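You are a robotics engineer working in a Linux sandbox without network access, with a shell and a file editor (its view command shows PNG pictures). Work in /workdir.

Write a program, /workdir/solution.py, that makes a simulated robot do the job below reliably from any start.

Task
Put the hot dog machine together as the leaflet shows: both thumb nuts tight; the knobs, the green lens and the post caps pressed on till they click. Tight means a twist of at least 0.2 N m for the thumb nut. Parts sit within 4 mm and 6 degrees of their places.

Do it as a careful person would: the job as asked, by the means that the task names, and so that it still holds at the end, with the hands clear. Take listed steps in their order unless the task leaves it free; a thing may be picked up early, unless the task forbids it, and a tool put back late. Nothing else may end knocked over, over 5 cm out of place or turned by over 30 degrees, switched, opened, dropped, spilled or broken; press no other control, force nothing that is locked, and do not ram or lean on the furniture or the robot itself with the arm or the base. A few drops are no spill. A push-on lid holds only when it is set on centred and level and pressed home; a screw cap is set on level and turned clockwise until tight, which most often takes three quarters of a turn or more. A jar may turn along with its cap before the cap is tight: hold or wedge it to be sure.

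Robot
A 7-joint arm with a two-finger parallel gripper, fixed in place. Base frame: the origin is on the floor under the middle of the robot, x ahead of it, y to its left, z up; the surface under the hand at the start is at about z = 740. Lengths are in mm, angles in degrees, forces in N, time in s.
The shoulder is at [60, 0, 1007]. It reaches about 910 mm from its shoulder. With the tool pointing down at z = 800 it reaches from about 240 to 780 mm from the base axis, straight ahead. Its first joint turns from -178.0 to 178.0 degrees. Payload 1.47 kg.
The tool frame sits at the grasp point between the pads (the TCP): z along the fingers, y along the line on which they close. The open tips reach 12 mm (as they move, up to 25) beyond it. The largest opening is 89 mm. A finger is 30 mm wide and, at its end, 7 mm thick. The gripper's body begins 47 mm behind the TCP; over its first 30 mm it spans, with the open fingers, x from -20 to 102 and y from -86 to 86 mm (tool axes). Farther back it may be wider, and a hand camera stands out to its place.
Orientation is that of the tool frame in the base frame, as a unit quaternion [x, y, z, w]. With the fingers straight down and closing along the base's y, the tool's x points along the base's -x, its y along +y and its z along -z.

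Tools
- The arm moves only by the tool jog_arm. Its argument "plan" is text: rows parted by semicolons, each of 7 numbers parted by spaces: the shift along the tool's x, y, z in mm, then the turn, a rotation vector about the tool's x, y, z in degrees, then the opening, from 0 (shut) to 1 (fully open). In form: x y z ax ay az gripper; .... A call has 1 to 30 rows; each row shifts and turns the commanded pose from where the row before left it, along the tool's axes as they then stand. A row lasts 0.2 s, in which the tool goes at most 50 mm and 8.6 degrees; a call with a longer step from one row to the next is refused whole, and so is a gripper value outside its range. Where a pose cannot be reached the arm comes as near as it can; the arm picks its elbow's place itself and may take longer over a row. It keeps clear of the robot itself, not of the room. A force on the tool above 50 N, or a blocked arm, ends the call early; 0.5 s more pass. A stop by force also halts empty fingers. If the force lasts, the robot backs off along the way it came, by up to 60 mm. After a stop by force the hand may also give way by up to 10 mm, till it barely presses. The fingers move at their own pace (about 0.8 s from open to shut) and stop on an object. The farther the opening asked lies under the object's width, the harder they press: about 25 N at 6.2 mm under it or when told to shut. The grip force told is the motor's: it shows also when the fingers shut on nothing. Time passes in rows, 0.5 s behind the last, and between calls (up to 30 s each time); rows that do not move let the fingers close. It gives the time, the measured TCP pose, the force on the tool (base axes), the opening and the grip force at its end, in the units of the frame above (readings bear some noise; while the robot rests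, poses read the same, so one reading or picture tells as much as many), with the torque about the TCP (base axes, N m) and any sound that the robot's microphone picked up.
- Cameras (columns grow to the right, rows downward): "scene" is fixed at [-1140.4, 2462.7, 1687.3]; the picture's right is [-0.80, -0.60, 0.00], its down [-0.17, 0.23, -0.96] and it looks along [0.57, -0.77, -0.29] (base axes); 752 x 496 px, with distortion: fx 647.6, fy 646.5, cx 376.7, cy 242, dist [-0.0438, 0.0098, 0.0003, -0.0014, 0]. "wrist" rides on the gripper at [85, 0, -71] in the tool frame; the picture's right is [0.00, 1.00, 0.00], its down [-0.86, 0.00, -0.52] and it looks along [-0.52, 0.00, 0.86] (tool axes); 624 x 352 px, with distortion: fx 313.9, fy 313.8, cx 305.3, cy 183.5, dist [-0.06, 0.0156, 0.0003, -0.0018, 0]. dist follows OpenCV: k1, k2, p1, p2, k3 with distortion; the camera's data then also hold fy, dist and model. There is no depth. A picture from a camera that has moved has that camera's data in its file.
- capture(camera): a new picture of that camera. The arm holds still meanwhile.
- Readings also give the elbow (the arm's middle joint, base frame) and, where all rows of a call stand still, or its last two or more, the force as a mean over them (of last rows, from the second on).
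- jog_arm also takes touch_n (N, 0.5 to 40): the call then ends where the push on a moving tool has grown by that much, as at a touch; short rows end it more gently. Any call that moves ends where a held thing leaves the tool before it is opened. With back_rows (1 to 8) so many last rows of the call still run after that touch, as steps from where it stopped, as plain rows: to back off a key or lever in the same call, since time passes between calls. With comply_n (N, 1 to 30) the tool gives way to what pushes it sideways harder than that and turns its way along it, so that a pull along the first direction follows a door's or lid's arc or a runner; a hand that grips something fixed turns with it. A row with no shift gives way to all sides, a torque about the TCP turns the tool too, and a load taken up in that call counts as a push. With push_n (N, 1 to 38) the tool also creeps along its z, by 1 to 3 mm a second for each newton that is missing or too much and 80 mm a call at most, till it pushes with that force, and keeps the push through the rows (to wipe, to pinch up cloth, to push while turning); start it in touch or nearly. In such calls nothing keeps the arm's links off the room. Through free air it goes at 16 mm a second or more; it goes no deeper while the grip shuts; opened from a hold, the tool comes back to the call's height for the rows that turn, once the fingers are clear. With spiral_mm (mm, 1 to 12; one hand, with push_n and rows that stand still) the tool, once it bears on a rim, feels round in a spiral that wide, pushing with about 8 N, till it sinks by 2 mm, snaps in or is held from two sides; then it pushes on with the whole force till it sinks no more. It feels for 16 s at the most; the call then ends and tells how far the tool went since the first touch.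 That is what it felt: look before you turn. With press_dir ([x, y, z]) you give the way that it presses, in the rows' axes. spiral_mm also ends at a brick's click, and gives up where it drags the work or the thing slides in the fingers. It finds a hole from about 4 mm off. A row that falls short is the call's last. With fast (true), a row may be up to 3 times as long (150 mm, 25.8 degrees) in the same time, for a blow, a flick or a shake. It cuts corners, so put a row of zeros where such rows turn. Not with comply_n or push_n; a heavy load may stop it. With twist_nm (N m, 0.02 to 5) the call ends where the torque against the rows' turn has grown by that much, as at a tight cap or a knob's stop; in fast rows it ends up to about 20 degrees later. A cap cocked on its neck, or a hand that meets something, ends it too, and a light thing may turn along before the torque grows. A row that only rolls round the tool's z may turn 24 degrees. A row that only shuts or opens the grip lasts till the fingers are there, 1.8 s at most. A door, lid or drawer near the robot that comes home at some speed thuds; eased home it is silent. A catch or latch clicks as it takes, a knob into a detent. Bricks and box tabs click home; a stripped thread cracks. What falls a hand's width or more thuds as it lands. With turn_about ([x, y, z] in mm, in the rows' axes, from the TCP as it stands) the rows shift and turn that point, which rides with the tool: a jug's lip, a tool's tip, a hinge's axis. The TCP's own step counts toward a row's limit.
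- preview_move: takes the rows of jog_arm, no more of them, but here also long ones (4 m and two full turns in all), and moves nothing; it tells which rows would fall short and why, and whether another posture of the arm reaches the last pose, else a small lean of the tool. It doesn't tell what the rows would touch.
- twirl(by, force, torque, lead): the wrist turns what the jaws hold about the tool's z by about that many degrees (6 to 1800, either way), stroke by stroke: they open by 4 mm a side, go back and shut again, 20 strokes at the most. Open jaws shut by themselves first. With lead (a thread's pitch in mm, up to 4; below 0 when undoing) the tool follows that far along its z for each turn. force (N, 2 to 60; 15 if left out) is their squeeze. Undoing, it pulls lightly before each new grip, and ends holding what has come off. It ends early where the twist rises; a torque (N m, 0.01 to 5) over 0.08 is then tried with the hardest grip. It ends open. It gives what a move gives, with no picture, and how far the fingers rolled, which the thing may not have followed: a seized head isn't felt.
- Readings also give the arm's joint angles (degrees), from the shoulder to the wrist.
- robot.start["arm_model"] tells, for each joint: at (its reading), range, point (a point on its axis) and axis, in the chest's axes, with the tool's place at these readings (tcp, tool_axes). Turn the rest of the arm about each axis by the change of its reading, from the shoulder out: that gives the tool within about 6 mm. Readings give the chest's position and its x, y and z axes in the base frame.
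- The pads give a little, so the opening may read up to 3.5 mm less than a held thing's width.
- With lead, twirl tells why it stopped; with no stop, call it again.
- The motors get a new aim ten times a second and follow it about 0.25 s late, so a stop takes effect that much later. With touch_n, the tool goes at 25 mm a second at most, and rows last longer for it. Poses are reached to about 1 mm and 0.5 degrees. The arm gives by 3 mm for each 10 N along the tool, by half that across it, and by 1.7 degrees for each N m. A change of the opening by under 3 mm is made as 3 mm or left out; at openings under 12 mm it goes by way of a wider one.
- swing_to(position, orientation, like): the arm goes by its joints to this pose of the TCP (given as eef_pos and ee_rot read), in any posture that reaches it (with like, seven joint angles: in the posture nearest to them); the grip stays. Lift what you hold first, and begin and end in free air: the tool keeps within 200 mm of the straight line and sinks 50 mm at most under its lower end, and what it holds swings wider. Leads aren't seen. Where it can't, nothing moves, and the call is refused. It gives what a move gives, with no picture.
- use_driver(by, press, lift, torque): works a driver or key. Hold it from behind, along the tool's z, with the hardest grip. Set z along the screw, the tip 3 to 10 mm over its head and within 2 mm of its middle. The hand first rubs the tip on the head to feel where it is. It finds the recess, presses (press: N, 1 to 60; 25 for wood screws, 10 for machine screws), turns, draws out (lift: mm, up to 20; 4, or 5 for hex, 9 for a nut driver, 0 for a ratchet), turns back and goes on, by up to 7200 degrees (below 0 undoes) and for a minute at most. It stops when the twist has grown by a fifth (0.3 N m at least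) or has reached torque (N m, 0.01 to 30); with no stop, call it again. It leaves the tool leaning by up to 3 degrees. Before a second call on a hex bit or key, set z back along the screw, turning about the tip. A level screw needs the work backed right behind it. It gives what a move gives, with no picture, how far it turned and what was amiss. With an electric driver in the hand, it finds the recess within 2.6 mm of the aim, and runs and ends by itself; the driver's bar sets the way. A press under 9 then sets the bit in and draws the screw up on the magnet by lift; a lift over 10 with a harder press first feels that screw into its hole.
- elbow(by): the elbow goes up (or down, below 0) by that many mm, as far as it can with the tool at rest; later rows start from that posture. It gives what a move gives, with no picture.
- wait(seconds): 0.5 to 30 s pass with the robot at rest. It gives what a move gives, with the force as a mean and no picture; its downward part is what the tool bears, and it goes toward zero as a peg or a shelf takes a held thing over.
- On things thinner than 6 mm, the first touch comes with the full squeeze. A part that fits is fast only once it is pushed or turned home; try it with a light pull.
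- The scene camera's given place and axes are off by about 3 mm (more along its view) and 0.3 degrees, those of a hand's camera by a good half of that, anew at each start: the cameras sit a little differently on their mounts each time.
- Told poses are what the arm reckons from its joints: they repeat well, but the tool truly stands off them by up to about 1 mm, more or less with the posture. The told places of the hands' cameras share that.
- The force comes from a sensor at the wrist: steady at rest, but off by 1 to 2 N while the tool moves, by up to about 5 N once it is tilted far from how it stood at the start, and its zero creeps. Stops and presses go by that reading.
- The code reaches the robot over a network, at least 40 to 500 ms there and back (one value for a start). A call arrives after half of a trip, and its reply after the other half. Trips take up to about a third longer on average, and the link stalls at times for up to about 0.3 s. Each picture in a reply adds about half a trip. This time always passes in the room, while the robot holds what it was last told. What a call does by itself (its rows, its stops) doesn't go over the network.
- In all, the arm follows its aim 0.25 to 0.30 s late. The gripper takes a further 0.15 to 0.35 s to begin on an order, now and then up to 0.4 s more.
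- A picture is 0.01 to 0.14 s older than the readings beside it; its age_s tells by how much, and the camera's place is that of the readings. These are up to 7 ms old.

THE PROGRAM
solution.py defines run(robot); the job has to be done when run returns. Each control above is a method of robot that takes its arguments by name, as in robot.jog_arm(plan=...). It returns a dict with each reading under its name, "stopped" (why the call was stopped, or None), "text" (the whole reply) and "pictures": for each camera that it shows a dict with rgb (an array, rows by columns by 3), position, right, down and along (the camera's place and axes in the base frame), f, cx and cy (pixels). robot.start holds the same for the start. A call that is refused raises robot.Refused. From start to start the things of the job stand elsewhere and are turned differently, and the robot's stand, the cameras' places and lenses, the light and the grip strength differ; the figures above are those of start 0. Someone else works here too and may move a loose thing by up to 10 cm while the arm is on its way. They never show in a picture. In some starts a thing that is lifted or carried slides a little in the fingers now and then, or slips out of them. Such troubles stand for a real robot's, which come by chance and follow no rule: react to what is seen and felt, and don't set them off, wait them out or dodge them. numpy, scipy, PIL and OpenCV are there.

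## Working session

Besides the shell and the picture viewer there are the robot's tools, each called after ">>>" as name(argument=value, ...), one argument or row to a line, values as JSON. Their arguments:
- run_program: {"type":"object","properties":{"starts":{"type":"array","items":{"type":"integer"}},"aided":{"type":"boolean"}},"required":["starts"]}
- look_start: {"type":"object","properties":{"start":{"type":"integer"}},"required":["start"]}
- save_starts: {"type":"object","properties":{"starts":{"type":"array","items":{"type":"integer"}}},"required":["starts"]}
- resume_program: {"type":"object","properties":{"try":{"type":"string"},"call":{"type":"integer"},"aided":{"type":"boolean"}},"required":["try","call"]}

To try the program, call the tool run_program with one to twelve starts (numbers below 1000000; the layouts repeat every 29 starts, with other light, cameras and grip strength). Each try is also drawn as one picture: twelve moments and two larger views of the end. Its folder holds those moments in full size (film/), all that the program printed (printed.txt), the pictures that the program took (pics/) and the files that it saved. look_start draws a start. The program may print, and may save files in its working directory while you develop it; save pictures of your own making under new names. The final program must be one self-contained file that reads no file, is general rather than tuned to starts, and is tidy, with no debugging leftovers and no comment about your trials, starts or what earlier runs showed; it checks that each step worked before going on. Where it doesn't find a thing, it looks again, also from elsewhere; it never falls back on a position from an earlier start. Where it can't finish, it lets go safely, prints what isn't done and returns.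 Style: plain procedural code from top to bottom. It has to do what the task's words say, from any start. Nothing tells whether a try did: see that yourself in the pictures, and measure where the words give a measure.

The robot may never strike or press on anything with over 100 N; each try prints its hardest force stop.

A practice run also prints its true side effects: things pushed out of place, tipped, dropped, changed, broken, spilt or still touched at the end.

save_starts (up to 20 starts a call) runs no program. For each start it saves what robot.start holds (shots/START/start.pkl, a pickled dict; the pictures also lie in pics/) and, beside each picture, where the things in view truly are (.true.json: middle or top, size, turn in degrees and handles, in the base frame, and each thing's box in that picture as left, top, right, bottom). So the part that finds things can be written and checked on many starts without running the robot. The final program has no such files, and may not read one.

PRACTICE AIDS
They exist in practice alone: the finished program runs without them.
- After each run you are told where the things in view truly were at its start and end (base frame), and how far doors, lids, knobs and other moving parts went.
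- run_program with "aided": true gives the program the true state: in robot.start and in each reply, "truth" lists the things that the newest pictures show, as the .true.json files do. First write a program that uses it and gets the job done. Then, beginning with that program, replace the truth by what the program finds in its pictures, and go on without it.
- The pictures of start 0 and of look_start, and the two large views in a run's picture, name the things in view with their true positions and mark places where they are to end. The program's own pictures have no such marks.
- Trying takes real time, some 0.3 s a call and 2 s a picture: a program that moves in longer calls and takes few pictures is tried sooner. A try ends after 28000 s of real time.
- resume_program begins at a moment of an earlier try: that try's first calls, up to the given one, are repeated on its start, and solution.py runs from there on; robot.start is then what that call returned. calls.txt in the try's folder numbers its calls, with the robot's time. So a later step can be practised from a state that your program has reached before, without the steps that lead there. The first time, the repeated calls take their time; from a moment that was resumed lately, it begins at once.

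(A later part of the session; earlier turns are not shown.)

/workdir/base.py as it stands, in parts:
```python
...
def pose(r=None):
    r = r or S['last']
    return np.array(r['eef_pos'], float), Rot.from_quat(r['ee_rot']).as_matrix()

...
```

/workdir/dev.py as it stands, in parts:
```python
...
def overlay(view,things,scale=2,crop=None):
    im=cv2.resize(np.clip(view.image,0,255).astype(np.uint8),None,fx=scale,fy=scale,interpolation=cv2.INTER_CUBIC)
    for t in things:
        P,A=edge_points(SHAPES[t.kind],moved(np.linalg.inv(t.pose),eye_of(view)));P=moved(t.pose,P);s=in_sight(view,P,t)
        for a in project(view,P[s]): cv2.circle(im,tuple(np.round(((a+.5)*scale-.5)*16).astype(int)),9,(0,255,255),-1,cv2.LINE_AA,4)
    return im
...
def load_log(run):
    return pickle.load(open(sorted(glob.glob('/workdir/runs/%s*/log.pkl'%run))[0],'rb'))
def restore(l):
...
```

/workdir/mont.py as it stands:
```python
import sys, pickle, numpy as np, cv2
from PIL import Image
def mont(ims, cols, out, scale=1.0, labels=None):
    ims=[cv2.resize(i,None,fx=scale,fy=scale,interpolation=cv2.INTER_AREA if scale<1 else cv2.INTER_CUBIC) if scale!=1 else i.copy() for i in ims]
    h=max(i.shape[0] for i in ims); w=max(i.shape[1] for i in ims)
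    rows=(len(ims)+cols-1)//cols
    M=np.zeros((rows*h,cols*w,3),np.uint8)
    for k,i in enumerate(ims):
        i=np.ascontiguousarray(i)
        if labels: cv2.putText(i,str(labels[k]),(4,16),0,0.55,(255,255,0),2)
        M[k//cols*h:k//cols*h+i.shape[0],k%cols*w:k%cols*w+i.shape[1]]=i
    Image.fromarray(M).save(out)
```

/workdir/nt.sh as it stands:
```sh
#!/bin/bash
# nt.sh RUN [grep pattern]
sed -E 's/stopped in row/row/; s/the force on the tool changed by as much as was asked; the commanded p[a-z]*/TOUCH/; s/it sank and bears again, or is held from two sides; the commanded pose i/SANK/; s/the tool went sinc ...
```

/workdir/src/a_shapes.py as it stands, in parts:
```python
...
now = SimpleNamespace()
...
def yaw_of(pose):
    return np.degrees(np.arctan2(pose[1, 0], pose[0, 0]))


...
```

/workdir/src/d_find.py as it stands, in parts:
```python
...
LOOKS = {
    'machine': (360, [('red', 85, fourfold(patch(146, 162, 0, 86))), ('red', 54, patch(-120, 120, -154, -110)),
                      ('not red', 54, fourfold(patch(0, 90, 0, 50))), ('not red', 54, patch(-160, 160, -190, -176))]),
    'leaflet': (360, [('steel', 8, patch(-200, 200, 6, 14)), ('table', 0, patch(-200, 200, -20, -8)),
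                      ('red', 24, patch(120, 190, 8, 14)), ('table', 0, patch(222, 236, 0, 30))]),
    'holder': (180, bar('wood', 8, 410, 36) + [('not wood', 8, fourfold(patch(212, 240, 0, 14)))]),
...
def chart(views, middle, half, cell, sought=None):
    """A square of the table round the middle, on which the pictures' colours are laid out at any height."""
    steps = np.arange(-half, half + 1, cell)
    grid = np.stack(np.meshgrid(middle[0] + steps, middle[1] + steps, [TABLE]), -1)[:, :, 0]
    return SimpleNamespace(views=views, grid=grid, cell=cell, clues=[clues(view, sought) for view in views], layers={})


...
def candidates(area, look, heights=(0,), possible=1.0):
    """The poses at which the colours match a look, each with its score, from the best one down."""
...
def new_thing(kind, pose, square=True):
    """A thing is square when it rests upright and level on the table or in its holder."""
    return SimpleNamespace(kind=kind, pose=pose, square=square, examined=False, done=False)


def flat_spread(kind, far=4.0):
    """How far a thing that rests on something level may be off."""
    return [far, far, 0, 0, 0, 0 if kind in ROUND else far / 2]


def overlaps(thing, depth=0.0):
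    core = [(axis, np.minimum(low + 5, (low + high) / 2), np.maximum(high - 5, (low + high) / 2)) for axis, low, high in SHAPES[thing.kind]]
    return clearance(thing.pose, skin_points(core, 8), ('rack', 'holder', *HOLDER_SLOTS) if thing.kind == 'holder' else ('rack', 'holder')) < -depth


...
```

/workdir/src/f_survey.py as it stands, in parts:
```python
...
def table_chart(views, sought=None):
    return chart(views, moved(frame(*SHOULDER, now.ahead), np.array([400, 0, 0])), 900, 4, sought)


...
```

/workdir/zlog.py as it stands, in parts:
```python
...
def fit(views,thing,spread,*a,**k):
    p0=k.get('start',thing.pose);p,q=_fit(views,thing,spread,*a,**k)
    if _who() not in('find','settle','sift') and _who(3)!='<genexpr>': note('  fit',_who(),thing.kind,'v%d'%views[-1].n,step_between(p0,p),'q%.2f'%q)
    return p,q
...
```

```bash
cd /workdir && export OMP_NUM_THREADS=1; python3 - <<'E'
from dev import *
ims=[];lab=[]
for run,i in (('026_start104',46),('026_start104',47),('026_start102',55),('026_start97',51),('026_start99',36),('026_start99',72)):
    v=restore(load_log(run)[i]);ims.append(overlay(v,[t for t in now.things if t.kind in('roller','rack')],1.25));lab.append('%s %d'%(run,i))
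mont(ims,2,'tmp/a.png',1,lab)
E
./nt.sh 026_start100 . 260 | awk '$1>=373&&$1<=412' | grep -E "push_n|heard"; grep -h "fit refit roller" runs/02[2346]*/notes.txt | awk '{print substr($NF,2)}' | sort -n | head -20 | tr '\n' ' '
```

```text
374 1171 . {'push_n': 10, 'spiral_mm': 3} row 8: SANK {'went': [-0.6, -0.5, -4.4]} F [-0.7, -1.3, 4.0] M [0.16, 0.13, -0.05] open 15.9
380 1181 . {'push_n': 30} F [-7.8, -4.1, 29.6] M [0.12, 0.12, -0.03] open 0.0
384 1187 . {'push_n': 38} F [-13.6, -5.2, 38.1] M [0.18, 0.19, -0.03] open 0.0
412 1260 . {'push_n': 30} {'heard': 'snap'} F [-8.7, -2.4, 29.3] M [0.07, 0.43, -0.01] open 0.0
0.22 0.25 0.25 0.29 0.29 0.31 0.31 0.31 0.32 0.32 0.33 0.33 0.33 0.34 0.34 0.34 0.34 0.35 0.36 0.36 
```

View /workdir/tmp/a.png

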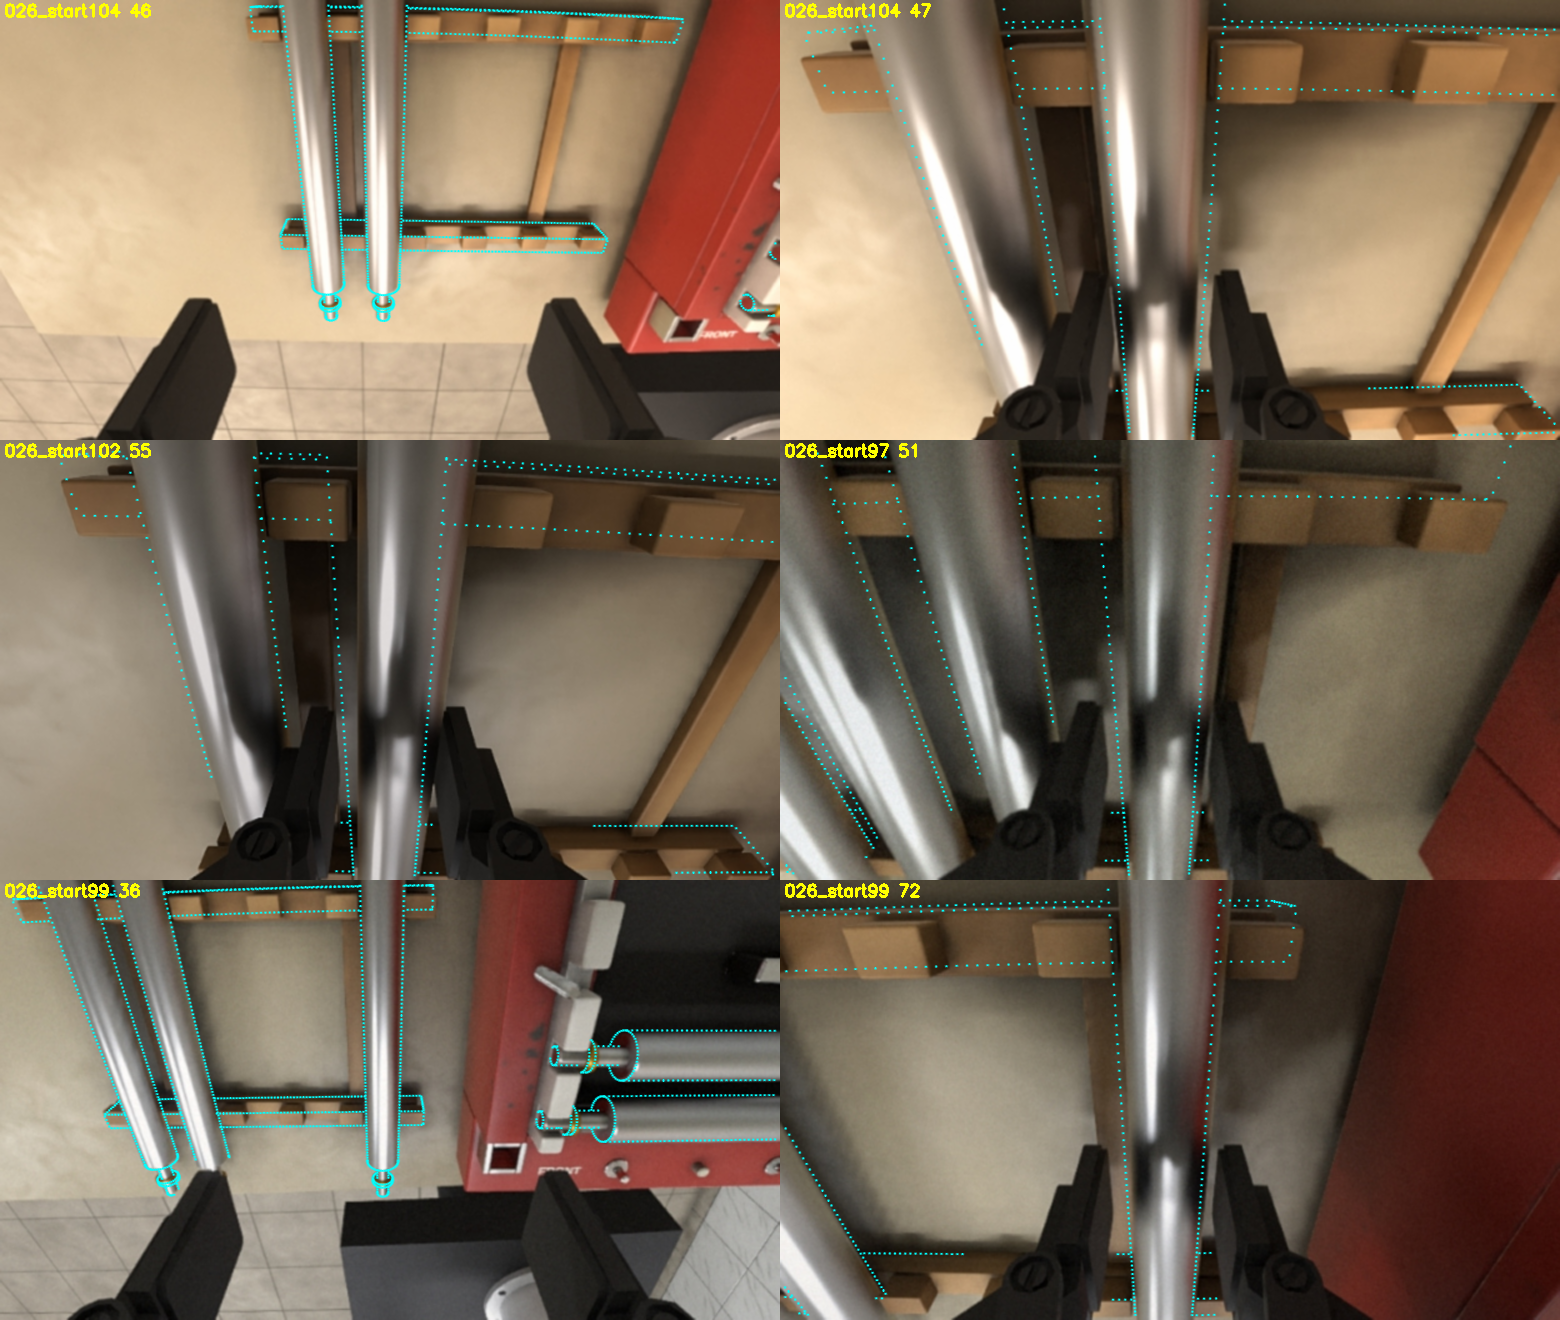

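```bash
cd /workdir && for s in 97 101 91 102; do echo "--- $s"; ./nt.sh 026_start$s . 200 | awk '/== pane/{p=1} p{print} /find holder|== cap/&&p{exit}' | grep -v "REFUSED\|straighten" | cut -c1-130; done; python3 - <<'E'
import glob,re
for f in sorted(glob.glob('runs/02[2346]*/notes.txt')):
    for l in open(f):
        m=re.search(r'== (\w+) at.* lean (\d+) (\d+)',l)
        if m: k=m.group(1),m.group(3)
        m=re.search(r"'push_n': 3[08].* F \[(.*?)\]",l)
        if m and k[1]!='0':
            x,y,z=map(float,m.group(1).split(','));print(k,'%.0f/%.0f'%((x*x+y*y)**.5,z),'snap' in l,end='; ')
E
```

```text
--- 97
913 2649 == pane at [ 554. -133. 748.] cost 5.1 open 20 roll -79 -72 lean 2 0 fit_part
917 2658 fit refit pane v158 [ 0. 0.7 -0. 0.3 -0. -0.1] q1.00
921 2665 fit refit pane v159 [ 0.2 -0.1 -0. 0. -0. 0. ] q0.96
923 2668 held 4.0 F [0.5, -0.4, -1.9]
926 2678 feel_down True [ -0.5 4.9 123.7 -0.2 -0. -0. ]
992 2746 feel_down True [ 1.3 5.9 124. 0.3 -0.2 0.2]
1055 2812 feel_down True [ 1.5 5.4 123.9 0.3 -0.2 0.2]
1102 2859 !! MISHAP the pane did not go into the grooves tool [ 277. -98. 1073.] open 4.0
1106 2869 feel_down True [ 18.8 277.2 -49.9 -2.4 -0.3 1.1]
1118 2895 find holder 1/1 [([555, -134, 740], 86)]
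--- 101
595 1653 == pane at [537. 100. 748.] cost 4.5 open 20 roll 78 56 lean 0 0 fit_part
599 1661 fit refit pane v82 [-0.5 -9.3 0. -4.6 -0. 0. ] q0.81
603 1667 fit refit pane v83 [-0.1 -4. 0. -1.9 -0. -0.3] q0.74
605 1671 held 4.0 F [0.2, 0.4, -1.1]
608 1680 feel_down True [ 1.2 4.5 123.8 -0.2 -0. -0.1]
665 1734 feel_down True [ 1.2 4.2 123.8 -0.3 -0.2 -0. ]
724 1792 feel_down True [ 1.3 4.5 124.5 -0.1 -0.3 0.1]
781 1844 !! MISHAP the pane did not go into the grooves tool [ 267. 116. 1074.] open 4.0
786 1854 feel_down True [ 16.5 -284.5 -55.1 -6.3 -0.6 5.3]
796 1873 find holder 1/1 [([538, 99, 740], 90)]
--- 91
534 1481 == pane at [619. -6. 748.] cost 4.8 open 20 roll 88 83 lean 0 0 fit_part
540 1495 fit refit pane v68 [ 0. 0.6 0. 0.2 -0. -0.1] q0.72
544 1500 fit refit pane v69 [ 0. -0.1 0. 0.2 -0. -0. ] q0.49
546 1503 held 4.0 F [0.6, -0.3, -1.6]
549 1512 feel_down True [ 0.3 3.2 123.9 -0.1 -0.1 0.3]
565 1531 feel_down True [ 1. -0.9 -0. -0. 0.1 0.1]
570 1538 feel_down True excess -0.6
575 1547 fit view_post post v70 [ 0. -0. 0. -0.3 0. -0. ] q0.92
575 1547 == cap at [ 624. -272. 740.] cost 13.4 open 41 roll -4 -3 lean 0 0 fit_part
--- 102
576 1557 == pane at [555. -55. 748.] cost 5.2 open 20 roll -82 -72 lean 2 0 fit_part
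580 1566 fit refit pane v88 [-0.1 1.3 0. 0.8 -0. -0.1] q0.97
584 1572 fit refit pane v89 [ 0. -1.2 -0. -0.5 -0. -0. ] q0.83
586 1575 held 4.1 F [-0.7, 0.9, -2.0]
589 1584 feel_down True [ -0.1 5. 124.5 0.2 -0. 0.2]
604 1602 feel_down True [0.1 0.4 0.2 0. 0.2 0.3]
609 1610 feel_down True excess -0.5
614 1619 fit view_post post v90 [ 0.2 0.1 0. -0.3 0.1 0. ] q0.85
614 1619 == cap at [ 407. -603. 740.] cost 13.4 open 41 roll 0 8 lean 0 0 fit_part
('cap', '15') 1/30 True; ('lens', '8') 10/29 True; ('lens', '8') 11/31 False; ('lens', '8') 14/36 True; ('cap', '8') 2/30 True; ('lens', '15') 9/30 False; ('lens', '15') 15/38 False; ('lens', '15') 9/29 True; ('knob', '8') 14/29 False; ('knob', '8') 17/39 True; ('knob', '15') 12/30 False; ('lens', '8') 12/29 False; ('lens', '8') 15/37 True; ('cap', '15') 1/30 True; ('knob', '23') 10/30 True; 
```

```bash
cd /workdir && export OMP_NUM_THREADS=1; ./nt.sh 026_start98 "find holder"; python3 - <<'E'
from dev import *
L=load_log('026_start98');i=[i for i,l in enumerate(L) if 451<l['call']<=462];V=[restore(L[j]) for j in i]
h=[t for t in now.things if t.kind=='holder'][0];print(h.pose[:3,3],yaw_of(h.pose))
area=chart(V,np.array([535,222,800.]),300,3,'post')
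for s,p in islice(candidates(area,LOOKS['holder']),3):
    t=new_thing('holder',p);print(s,p[:3,3],yaw_of(p),overlaps(t),fit(V,t,flat_spread('holder'))[1])
L=load_log('026_start99');k=[i for i,l in enumerate(L) if 'look_over_table' in l['tag']][9:18];V=[restore(L[j]) for j in k]
h=[t for t in now.things if t.kind=='holder'][0];print(h.pose[:3,3],yaw_of(h.pose))
area=table_chart(V,'post')
for s,p in islice(candidates(area,LOOKS['holder']),3):
    t=new_thing('holder',p);print(s,p[:3,3],yaw_of(p),overlaps(t),fit(V,t,flat_spread('holder'))[1])
E
grep -h "find holder" runs/02[346]*/notes.txt | awk '$1<40' | cut -c1-60 | wc -l
```

```text
 25 32 find holder 1/1 [([542, 36, 740], 93)]
462 1388 find holder 0/1 []
[541.79  35.82 740.  ] 92.71983351156875
0.10998906427198583 [523. 165. 740.] 90.24085273310465 False 0.16849529780564262
0.0916388091344744 [544. 177. 740.] 83.79507753788289 False 0.1757259865971705
0.090787400187232 [499. 273. 740.] 108.50388245289965 False 0.21232306411323898
[622.07 -45.43 740.  ] 92.13337400167832
0.611126818634931 [615.64 -44.95 740.  ] 93.10564170875878 False 0.6271350306155333
0.13243769607171463 [591.64 -44.95 740.  ] 103.13240312354819 False 0.18676900584795322
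0.10551201356036871 [ 639.64 -260.95  740.  ] 100.26761414789408 False 0.19823434991974317
28
```

```bash
cd /workdir && ls && wc -l src/* && cat build.sh && cat src/a_shapes.py
```

```text
__pycache__
base.py
body.py
build.sh
crop.py
dev.py
e1.py
e2.py
e3.py
ed.py
ex.py
geo.py
ins.py
mont.py
nt.sh
off.py
pics
prep.py
q.py
q2.py
q3.py
q4.py
rc.sh
res.py
runs
sh.py
shots
slides.py
solution.py
src
start0
t1.py
t10.py
t11.py
t12.py
t13.py
t14.py
t15.py
t16.py
t17.py
t18.py
t19.py
t2.py
t20.py
t21.py
t22.py
t23.py
t24.py
t25.py
t26.py
t27.py
t28.py
t29.py
t3.py
t30.py
t31.py
t32.py
t33.py
t34.py
t35.py
t36.py
t37.py
t38.py
t39.py
t4.py
t40.py
t41.py
t42.py
t43.py
t44.py
t45.py
t46.py
t47.py
t48.py
t5.py
t6.py
t7.py
t8.py
t9.py
tmp
tr.py
trial.py
tw.py
zlog.py
  249 src/a_shapes.py
  223 src/b_arm.py
  111 src/c_fit.py
  259 src/d_find.py
  145 src/e_plan.py
  155 src/f_survey.py
  347 src/g_steps.py
 1489 total
#!/bin/bash
cd /workdir; if [ "$1" = final ]; then cat src/[a-y]_*.py > solution.py; else cat src/[a-y]_*.py zlog.py $1 > solution.py; fi; python3 -m py_compile solution.py && wc -l solution.py
"""Puts the hot dog machine together in the order of its leaflet, by the wrist camera and by touch.

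Lengths are in mm, angles in degrees, and a pose is a 4 x 4 matrix in the base frame.
"""
from functools import lru_cache
from itertools import islice, product
from types import SimpleNamespace

import cv2
import numpy as np
from scipy.spatial.transform import Rotation

TABLE = 740.0
SHOULDER = np.array([60.0, 0.0, 1007.0])
FULL_OPENING = 89.0

now = SimpleNamespace()


# ---------------------------------------------------------------- poses

def shift(x=0.0, y=0.0, z=0.0):
    pose = np.eye(4)
    pose[:3, 3] = x, y, z
    return pose


def turn(x=0.0, y=0.0, z=0.0):
    pose = np.eye(4)
    pose[:3, :3] = cv2.Rodrigues(np.radians([x, y, z]))[0]
    return pose


def frame(x=0.0, y=0.0, z=0.0, yaw=0.0):
    return shift(x, y, z) @ turn(z=yaw)


def step_pose(step):
    return shift(*step[:3]) @ turn(*step[3:])


def step_between(start, end):
    """Shift and rotation vector that lead from one pose to another, in the first one's axes."""
    change = np.linalg.inv(start) @ end
    return np.r_[change[:3, 3], Rotation.from_matrix(change[:3, :3]).as_rotvec(degrees=True)]


def moved(pose, points):
    return points @ pose[:3, :3].T + pose[:3, 3]


def yaw_of(pose):
    return np.degrees(np.arctan2(pose[1, 0], pose[0, 0]))


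def lean_of(pose):
    return np.degrees(np.arccos(np.clip(-pose[2, 2], -1, 1)))


def tilt_of(pose):
    return 180 - lean_of(pose)


def wrapped(angle):
    return (angle + 180) % 360 - 180


def bearing(point):
    """Direction of a point as seen from the shoulder."""
    return np.degrees(np.arctan2(point[1] - SHOULDER[1], point[0] - SHOULDER[0]))


def apart(a, b):
    return np.linalg.norm(a[:2, 3] - b[:2, 3])


def downward(side, pitch=0.0, roll=0.0):
    """Fingers down with the camera toward side; pitch swings the fingers toward the camera's side."""
    return turn(z=side) @ turn(x=180) @ turn(y=pitch) @ turn(x=roll)


CAMERA = shift(85.1, 0, -70.8) @ turn(-24.38, -24.39, 87.57)


# ---------------------------------------------------------------- shapes
# A shape is a list of solids (axis, low corner, high corner): boxes have no axis, cylinders have one.

def box(x0, x1, y0, y1, z0, z1):
    corners = np.array([[x0, y0, z0], [x1, y1, z1]], float)
    return None, corners.min(0), corners.max(0)


def peg(radius, z0, z1, x=0.0, y=0.0):
    return (2,) + box(x - radius, x + radius, y - radius, y + radius, z0, z1)[1:]


def rod(radius, x0, x1, y=0.0, z=0.0):
    return (0,) + box(x0, x1, y - radius, y + radius, z - radius, z + radius)[1:]


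def walls(outer, inner, z0, z1):
    """Four walls between two rectangles, each given as x0, x1, y0, y1."""
    return [box(outer[0], inner[0], outer[2], outer[3], z0, z1), box(inner[1], outer[1], outer[2], outer[3], z0, z1),
            box(inner[0], inner[1], outer[2], inner[2], z0, z1), box(inner[0], inner[1], inner[3], outer[3], z0, z1)]


def square(x, y, half):
    return x - half, x + half, y - half, y + half


def machine_shape():
    """The origin lies on the table under the middle of the well, and the front panel toward -y."""
    shape = [box(-165, 165, -160, -95, 4, 54.2), box(-125, 125, -95, 95, 4, 50), peg(4, 54.2, 62.6, 0, -138)]
    for s in (-1, 1):
        shape += walls((*sorted((s * 125, s * 165)), -95, 95), (*sorted((s * 128.8, s * 141.8)), -88.8, 88.8), 4, 85.2)
        shape += walls(square(s * 148, -113, 12), square(s * 148, -113, 8.5), 54.2, 75.3)
        shape += [box(-125, 125, s * 85.3, s * 95, 50, 75), peg(3, 85.2, 120.6, s * 150.6),
                  peg(7.8, 54.2, 57, s * 60, -138), peg(2.9, 57, 68.5, s * 60, -138)]
    return shape


SHAPES = {
    'machine': machine_shape(),
    'tray': walls((-121, 121, -81, 81), (-118, 118, -78, 78), 0, 18) + [box(-118, 118, -78, 78, 0, 2), box(-38, 38, -6, 6, 2, 26)],
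    'strip': [box(-88, 88, -6, 6, 0, 16)] + [box(max(x - 12.2, -88), min(x + 12.2, 88), -6, 6, 16, 28) for x in range(-90, 91, 36)],
    'roller': [rod(12, -107.5, 107.5), rod(4.5, -141, 141), rod(8, -128, -125), rod(8, 125, 128)],
    'cover': [box(-95, 95, -14, 8.5, 0, 23), box(-95, 95, 8.5, 28, 20, 23), peg(3.8, 0, 0), peg(3.8, 23, 23)],
    'nut': [peg(12.7, 4, 14.4), peg(8, 0, 4), peg(4, 0, 0), peg(4, 14.4, 14.4)],
    'lens': [peg(8, 0, 9), peg(4.5, 0, 0), peg(7, 5, 12.8)],
    'knob': [peg(16.8, 0, 13.3), peg(3.3, 0, 0), peg(15.5, 5, 18.7), peg(11.2, 5, 20)],
    'post': [box(-8, 8, -8, 8, 0, 20), peg(9, 20, 150)],
    'pane': [box(-148, 148, -2, 2, 0, 112)],
    'cap': [peg(12.5, 0, 13.2), peg(9.4, 0, 0), peg(9, 5, 16.2)],
    'holder': [box(-205, 205, -18, 18, 0, 8), box(-75, 75, -24, 24, 0, 8)],
    'rack': [box(s * 66, s * 78, -119, 119, 0, 23) for s in (-1, 1)],
    'leaflet': [box(-215, 215, 0.46 * z, 135, z, z + 30) for z in range(0, 270, 30)],
    'stand': [peg(80, 0, 400)],
}
# The room that things take up; the pane is thin and may lean.
BULK = SHAPES | {'pane': [box(-148, 148, -7, 7, 0, 112)]}
ROUND = ('nut', 'lens', 'knob', 'cap')


def tip_depth(opening):
    """How far the finger tips reach beyond the TCP."""
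    return np.interp(opening, [0, 13, 27, 40, 53, 70, 89], [24.5, 25, 25, 24.4, 22.4, 18.5, 12])


def hand_shape(opening):
    tip, pad = tip_depth(opening), opening / 2
    shape = [box(-38, 38, -max(56, pad + 42), max(56, pad + 42), -130, -47), box(38, 104, -22, 22, -105, -58),
             box(-60, -38, -20, 20, -115, -62), box(-65, 65, -65, 65, -260, -130)]
    for s in (-1, 1):
        shape += [box(-15, 15, s * pad, s * (pad + 7), tip - 38, tip), box(-11, 11, s * pad, s * (pad + 12.5), tip - 38, tip - 12),
                  box(-16, 16, s * (pad + 4), s * (pad + 24), -47, tip - 36), box(-16, 16, s * (pad + 20), s * (pad + 35), -55, tip - 51)]
    return shape


def distance_to(shape, points):
    """How far each point is from the shape; below zero inside it."""
    nearest = np.full(len(points), np.inf)
    for axis, low, high in shape:
        half, offset = (high - low) / 2, np.abs(points - (low + high) / 2).T
        if axis is None:
            over = offset - half[:, None]
        else:
            over = np.array([offset[axis] - half[axis], np.hypot(offset[axis - 1], offset[axis - 2]) - half[axis - 1]])
        nearest = np.minimum(nearest, np.sqrt((np.maximum(over, 0) ** 2).sum(0)) + np.minimum(over.max(0), 0))
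    return nearest


def hidden(shape, points, eye, swell=-0.15):
    """Which points lie behind the shape as seen from the eye."""
    found = np.zeros(len(points), bool)
    for axis, low, high in shape:
        half = (high - low) / 2 + swell
        if half.min() <= 0:
            continue
        start, way = (points - (low + high) / 2) / half, (eye - points) / half + 1e-9
        ends = np.array([(-1 - start) / way, (1 - start) / way])
        enter, leave = ends.min(0).max(1), ends.max(0).min(1)
        if axis is not None:
            start, way = np.delete(start, axis, 1), np.delete(way, axis, 1)
            a, b, c = (way ** 2).sum(1), (start * way).sum(1), (start ** 2).sum(1) - 1
            root = np.sqrt(np.maximum(b * b - a * c, 0))
            enter, leave = np.maximum(enter, (-b - root) / a), np.minimum(leave, (-b + root) / a)
        found |= np.minimum(leave, 1) > np.maximum(enter, 0)
    return found


def edge_points(shape, eye):
    """Points on the edges and outlines that the eye sees, with the edge's direction at each."""
    units, rows = np.eye(3), []
    for axis, low, high in shape:
        middle, half = (low + high) / 2, (high - low) / 2
        for a in range(3) if axis is None else [axis]:
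            u, v, w = units[a], units[(a + 1) % 3], units[(a + 2) % 3]
            count = int(half[a] / 1.25)
            row = middle + np.outer((np.arange(count) + 0.5) / max(count, 1) * 2 - 1, u * half)
            if axis is None:
                rows += [(row + (s * v + t * w) * half, u, s * v, t * w) for s, t in product((-1, 1), repeat=2) if count > 1]
                continue
            radius = half @ v
            angle = np.linspace(0, 2 * np.pi, max(12, int(radius * 4)), endpoint=False)
            out = np.outer(np.cos(angle), v) + np.outer(np.sin(angle), w)
            rows += [(middle + s * u * half + radius * out, np.cross(u, out), s * u, 0 * u) for s in ((-1, 1) if half[a] else (1,))]
            sight = complex((eye - middle) @ v, (eye - middle) @ w)
            for s in (-1, 1) if abs(sight) > 1.1 * radius else ():
                graze = np.angle(sight) + s * np.arccos(radius / abs(sight))
                rows.append((row + radius * (np.cos(graze) * v + np.sin(graze) * w), u, 0 * u, 0 * u))
    points, along, one, other = (np.vstack([np.broadcast_to(edge[i], edge[0].shape) for edge in rows]) for i in range(4))
    keep = ~hidden(shape, points, eye)
    for probe in (one - other, other - one, one + other):
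        keep &= (distance_to(shape, points + 0.3 * probe) > 0) | ~other.any(1)
    return points[keep], along[keep]


def skin_points(shape, spacing):
    """Points all over the surfaces of a shape."""
    clouds = []
    for axis, low, high in shape:
        unit = np.stack(np.meshgrid(*[np.linspace(-1, 1, int(size / spacing) + 2) for size in high - low]), -1).reshape(-1, 3)
        unit = unit[np.abs(unit).max(1) == 1]
        if axis is not None:
            across = np.arange(3) != axis
            unit[:, across] /= np.maximum(np.linalg.norm(unit[:, across], axis=1, keepdims=True), 1)
        clouds.append((low + high) / 2 + unit * (high - low) / 2)
    return np.vstack(clouds)


@lru_cache(None)
def skin_of(kind):
    return skin_points(SHAPES[kind], 6)


@lru_cache(None)
def bounds(kind):
    return skin_of(kind).min(0), skin_of(kind).max(0)


def middle_of(kind, pose):
    return moved(pose, np.mean(bounds(kind), 0))


def resting(kind, pose, height=TABLE):
    """The pose, raised or lowered till the thing's lowest point is at the height."""
    return shift(z=height - moved(pose, skin_of(kind))[:, 2].min()) @ pose
```

```bash
cd /workdir && cat src/b_arm.py
```

```text
# ---------------------------------------------------------------- arm

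class Mishap(Exception):
    """A step did not go as it should."""


def tool_pose():
    pose = shift(*now.reply['eef_pos'])
    pose[:3, :3] = Rotation.from_quat(now.reply['ee_rot']).as_matrix()
    return pose


def jog(steps, **options):
    """Runs rows with the present grip and keeps track of the pose that the arm has been told."""
    for first in range(0, len(steps), 30):
        rows = np.round(steps[first:first + 30], 3)
        plan = '; '.join(' '.join('%.3f' % value for value in (*row, now.grip / FULL_OPENING)) for row in rows)
        now.reply = now.robot.jog_arm(plan=plan, **options)
        now.clicked |= bool(now.reply.get('heard'))
        for row in rows:
            now.aim = now.aim @ step_pose(row)
        if now.reply['stopped'] or 'out of reach' in now.reply['text']:
            now.aim = tool_pose()
            return False
    return True


def follow(poses, stride=45.0, **options):
    """Goes through the poses in straight lines; tells whether it got to the last one."""
    steps, here = [], now.aim
    for goal in poses:
        whole = step_between(here, goal)
        count = int(max(np.linalg.norm(whole[:3]) / stride, np.linalg.norm(whole[3:]) / 8)) + 1
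        for left in range(count, 0, -1):
            steps.append(step_between(here, goal) / left)
            here = here @ step_pose(steps[-1])
    return jog(steps, **options)


def move(poses, stride=45.0):
    if not follow(poses, stride):
        raise Mishap('the arm was stopped on its way')


def set_grip(opening):
    now.grip = min(opening, FULL_OPENING)
    jog([np.zeros(6)] * 2)


def feel_down(depth, force=5.0, stride=3.0):
    """Goes straight down till something is felt; tells whether that happened."""
    start = now.aim
    if follow([shift(z=-depth) @ start], stride, touch_n=force):
        return False
    now.aim = shift(z=tool_pose()[2, 3] - start[2, 3]) @ start
    return True


def push_down(force, **options):
    """Presses straight down with a force; the hand stays where that leaves it."""
    axes = now.aim[:3, :3].copy()
    jog([np.zeros(6)] * 8, push_n=force, press_dir=(-axes[2]).tolist(), **options)
    now.aim = tool_pose()
    now.aim[:3, :3] = axes


def unwind():
    """Rolls the hand back to the middle of the last joint's range."""
    roll = -now.reply['joint angles'][6]
    jog([np.array([0, 0, 0, 0, 0, roll / 9])] * 9)


def wrist_distance(pose):
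    """How far the wrist's centre is from the shoulder with the tool at this pose."""
    out = pose[:3, 3] - 247 * pose[:3, 2] - SHOULDER
    crank = np.r_[out[:2], 0]
    crank -= (crank @ pose[:3, 2]) * pose[:3, 2]
    return np.linalg.norm(out - 76 * crank / np.linalg.norm(crank))


def wrist_roll(pose):
    """The camera's side, counted from straight outward."""
    return wrapped(yaw_of(pose) - bearing(pose[:3, 3] - 247 * pose[:3, 2]))


def in_reach(pose, spare=0.0):
    return 132 + spare < wrist_distance(pose) < 642 - spare and abs(wrist_roll(pose)) < 171 - spare / 2


def drawn_in(pose):
    """The pose, shifted toward or away from the shoulder till the arm reaches it."""
    for _ in range(40):
        distance = wrist_distance(pose)
        if 132 < distance < 642:
            break
        pose = frame(yaw=bearing(pose[:3, 3])) @ shift(5 if distance < 300 else -5) @ frame(yaw=-bearing(pose[:3, 3])) @ pose
    return pose


def swing(goal):
    """Goes to a pose by the joints, with the elbow up and the wrist unwound; tells whether there was such a way."""
    like = [float(bearing(goal[:3, 3])), 0, 0, 90, 0, 90, -float(wrist_roll(goal))]
    try:
        now.reply = now.robot.swing_to(position=goal[:3, 3].tolist(), orientation=Rotation.from_matrix(goal[:3, :3]).as_quat().tolist(), like=like)
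    except now.robot.Refused:
        return False
    now.aim = tool_pose() if now.reply['stopped'] else goal
    return True


# ---------------------------------------------------------------- free room

@lru_cache(None)
def hand_points(opening):
    shape = hand_shape(opening)
    fingers = [solid for solid in shape if solid[2][2] > -5]
    return np.vstack([skin_points(shape, 13), skin_points(fingers, 5)])


def clearance(pose, points, without=()):
    """How near points that ride on the pose come to the things around, up to 15 mm, but for some things or kinds."""
    points, nearest = moved(pose, points), 15.0
    for thing in now.things:
        if not any(other is thing or other == thing.kind for other in (*without, now.held)):
            local, (low, high) = moved(np.linalg.inv(thing.pose), points), bounds(thing.kind)
            local = local[((local > low - 20) & (local < high + 20)).all(1)]
            if len(local):
                nearest = min(nearest, distance_to(BULK[thing.kind], local).min())
    return nearest


def over_table(pose, opening):
    """How high the finger tips are over the table; the rest of the hand has to keep farther off."""
    points = hand_points(opening)
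    return (moved(pose, points)[:, 2] - 0.1 * (tip_depth(opening) - points[:, 2])).min() - TABLE


def cells_of(points):
    return tuple(np.clip(points[:, :2] / 5 + 250, 0, 499).astype(int).T)


def height_map():
    """How high the things reach within 20 mm of each 5 mm cell of the table."""
    heights = np.full((500, 500), TABLE + 12, np.float32)
    for thing in now.things:
        if thing is not now.held and thing.kind != 'stand':
            points = moved(thing.pose, skin_of(thing.kind))
            np.maximum.at(heights, cells_of(points), points[:, 2])
    return cv2.dilate(heights, cv2.getStructuringElement(cv2.MORPH_ELLIPSE, (9, 9)))


def arc(start, goal, bulge):
    """Poses that swing round the shoulder from the start to the goal, bulging aside by so much on the way."""
    ends = []
    for pose in (start, goal):
        angle, side = bearing(pose[:3, 3]), yaw_of(pose)
        roll = wrist_roll(pose) + wrapped(side - wrist_roll(pose) - angle)
        ends.append(np.r_[angle, np.linalg.norm(pose[:2, 3] - SHOULDER[:2]), pose[2, 3], roll, step_between(downward(side), pose)[3:]])
    change, chord = np.abs(ends[1] - ends[0]), goal[:3, 3] - start[:3, 3]
    aside = bulge * np.array([-chord[1], chord[0], 0]) / (apart(start, goal) + 1)
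    count = int(max((apart(start, goal) + abs(bulge)) / 16, (change[0] + change[3:].max()) / 6.5)) + 2
    path = []
    for share, (angle, radius, z, roll, *tilt) in zip(np.linspace(0, np.pi, count), np.linspace(ends[0], ends[1], count)):
        spot = moved(frame(*SHOULDER[:2], z, angle), np.array([radius, 0, 0])) + aside * np.sin(share)
        path.append(drawn_in(shift(*spot) @ downward(bearing(spot) + roll) @ turn(*tilt)))
    return path


def lifted(path, points, heights):
    """The path, lifted till the points that ride on it clear the height map."""
    rise = np.array([(heights[cells_of(cloud)] + 20 - cloud[:, 2]).max() for cloud in (moved(pose, points) for pose in path)])
    rise[[0, -1]] = np.maximum(rise[[0, -1]], 0)
    levels = np.array([pose[2, 3] for pose in path]) + (rise if now.held else np.maximum(rise, 0))
    steps = np.abs(np.subtract.outer(*[np.arange(len(path))] * 2))
    levels = (levels - 10 * np.maximum(steps - (1 if now.held else 3), 0)).max(1)
    return [drawn_in(shift(z=level - pose[2, 3]) @ pose) for pose, level in zip(path, levels)]


def exposure(path):
    """A way counts for more the higher it takes a load, and it has to keep over the table."""
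    spots = np.array([pose[:3, 3] for pose in path])
    outside = np.array([max(-cv2.pointPolygonTest(now.outline, spot[:2].tolist(), True), 0) for spot in spots])
    return (np.linalg.norm(np.diff(spots, axis=0), axis=1) * (spots[:, 2] - TABLE + 30 * outside)[1:]).sum()


def travel(goal):
    """Takes the hand to the goal; what it holds is carried low and slowly, round tall things rather than over them."""
    points, heights = hand_points(round(now.reply['opening'])), height_map()
    if now.held:
        points = np.vstack([points, moved(now.grasp, skin_of(now.held.kind))])
        path = min((lifted(arc(now.aim, goal, bulge), points, heights) for bulge in (0, 70, -70, 140, -140, 210, -210)), key=exposure)
        move(path + [goal], 24)
    else:
        move(lifted(arc(now.aim, goal, 0), points, heights) + [goal])
    miss = step_between(tool_pose(), goal)
    if np.linalg.norm(miss[:3]) > 1.6 or np.linalg.norm(miss[3:]) > 0.55:
        now.aim = tool_pose()
        move([goal], 10)


def twisted(limit):
    """Whether the elbow has strayed sideways by more than the limit, or the wrist has flipped over."""
    joints = now.reply['joint angles']
    return abs(joints[2]) > limit or abs(joints[4]) > 100 or joints[5] < 0


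def straighten():
    """Takes the empty hand high up at a handy distance, and puts the arm into its plainest posture there."""
    pose = frame(*SHOULDER[:2], 1130, bearing(now.aim[:3, 3])) @ shift(460) @ downward(0)
    follow([drawn_in(shift(z=max(1070 - now.aim[2, 3], 0)) @ now.aim)])
    follow(lifted(arc(now.aim, pose, 0), hand_points(FULL_OPENING), height_map()))
    swing(pose)


def go_to(goal):
    """Takes the empty hand to the goal and sets the arm's posture there."""
    if twisted(35):
        straighten()
    travel(goal)
    if twisted(8):
        swing(goal)
```

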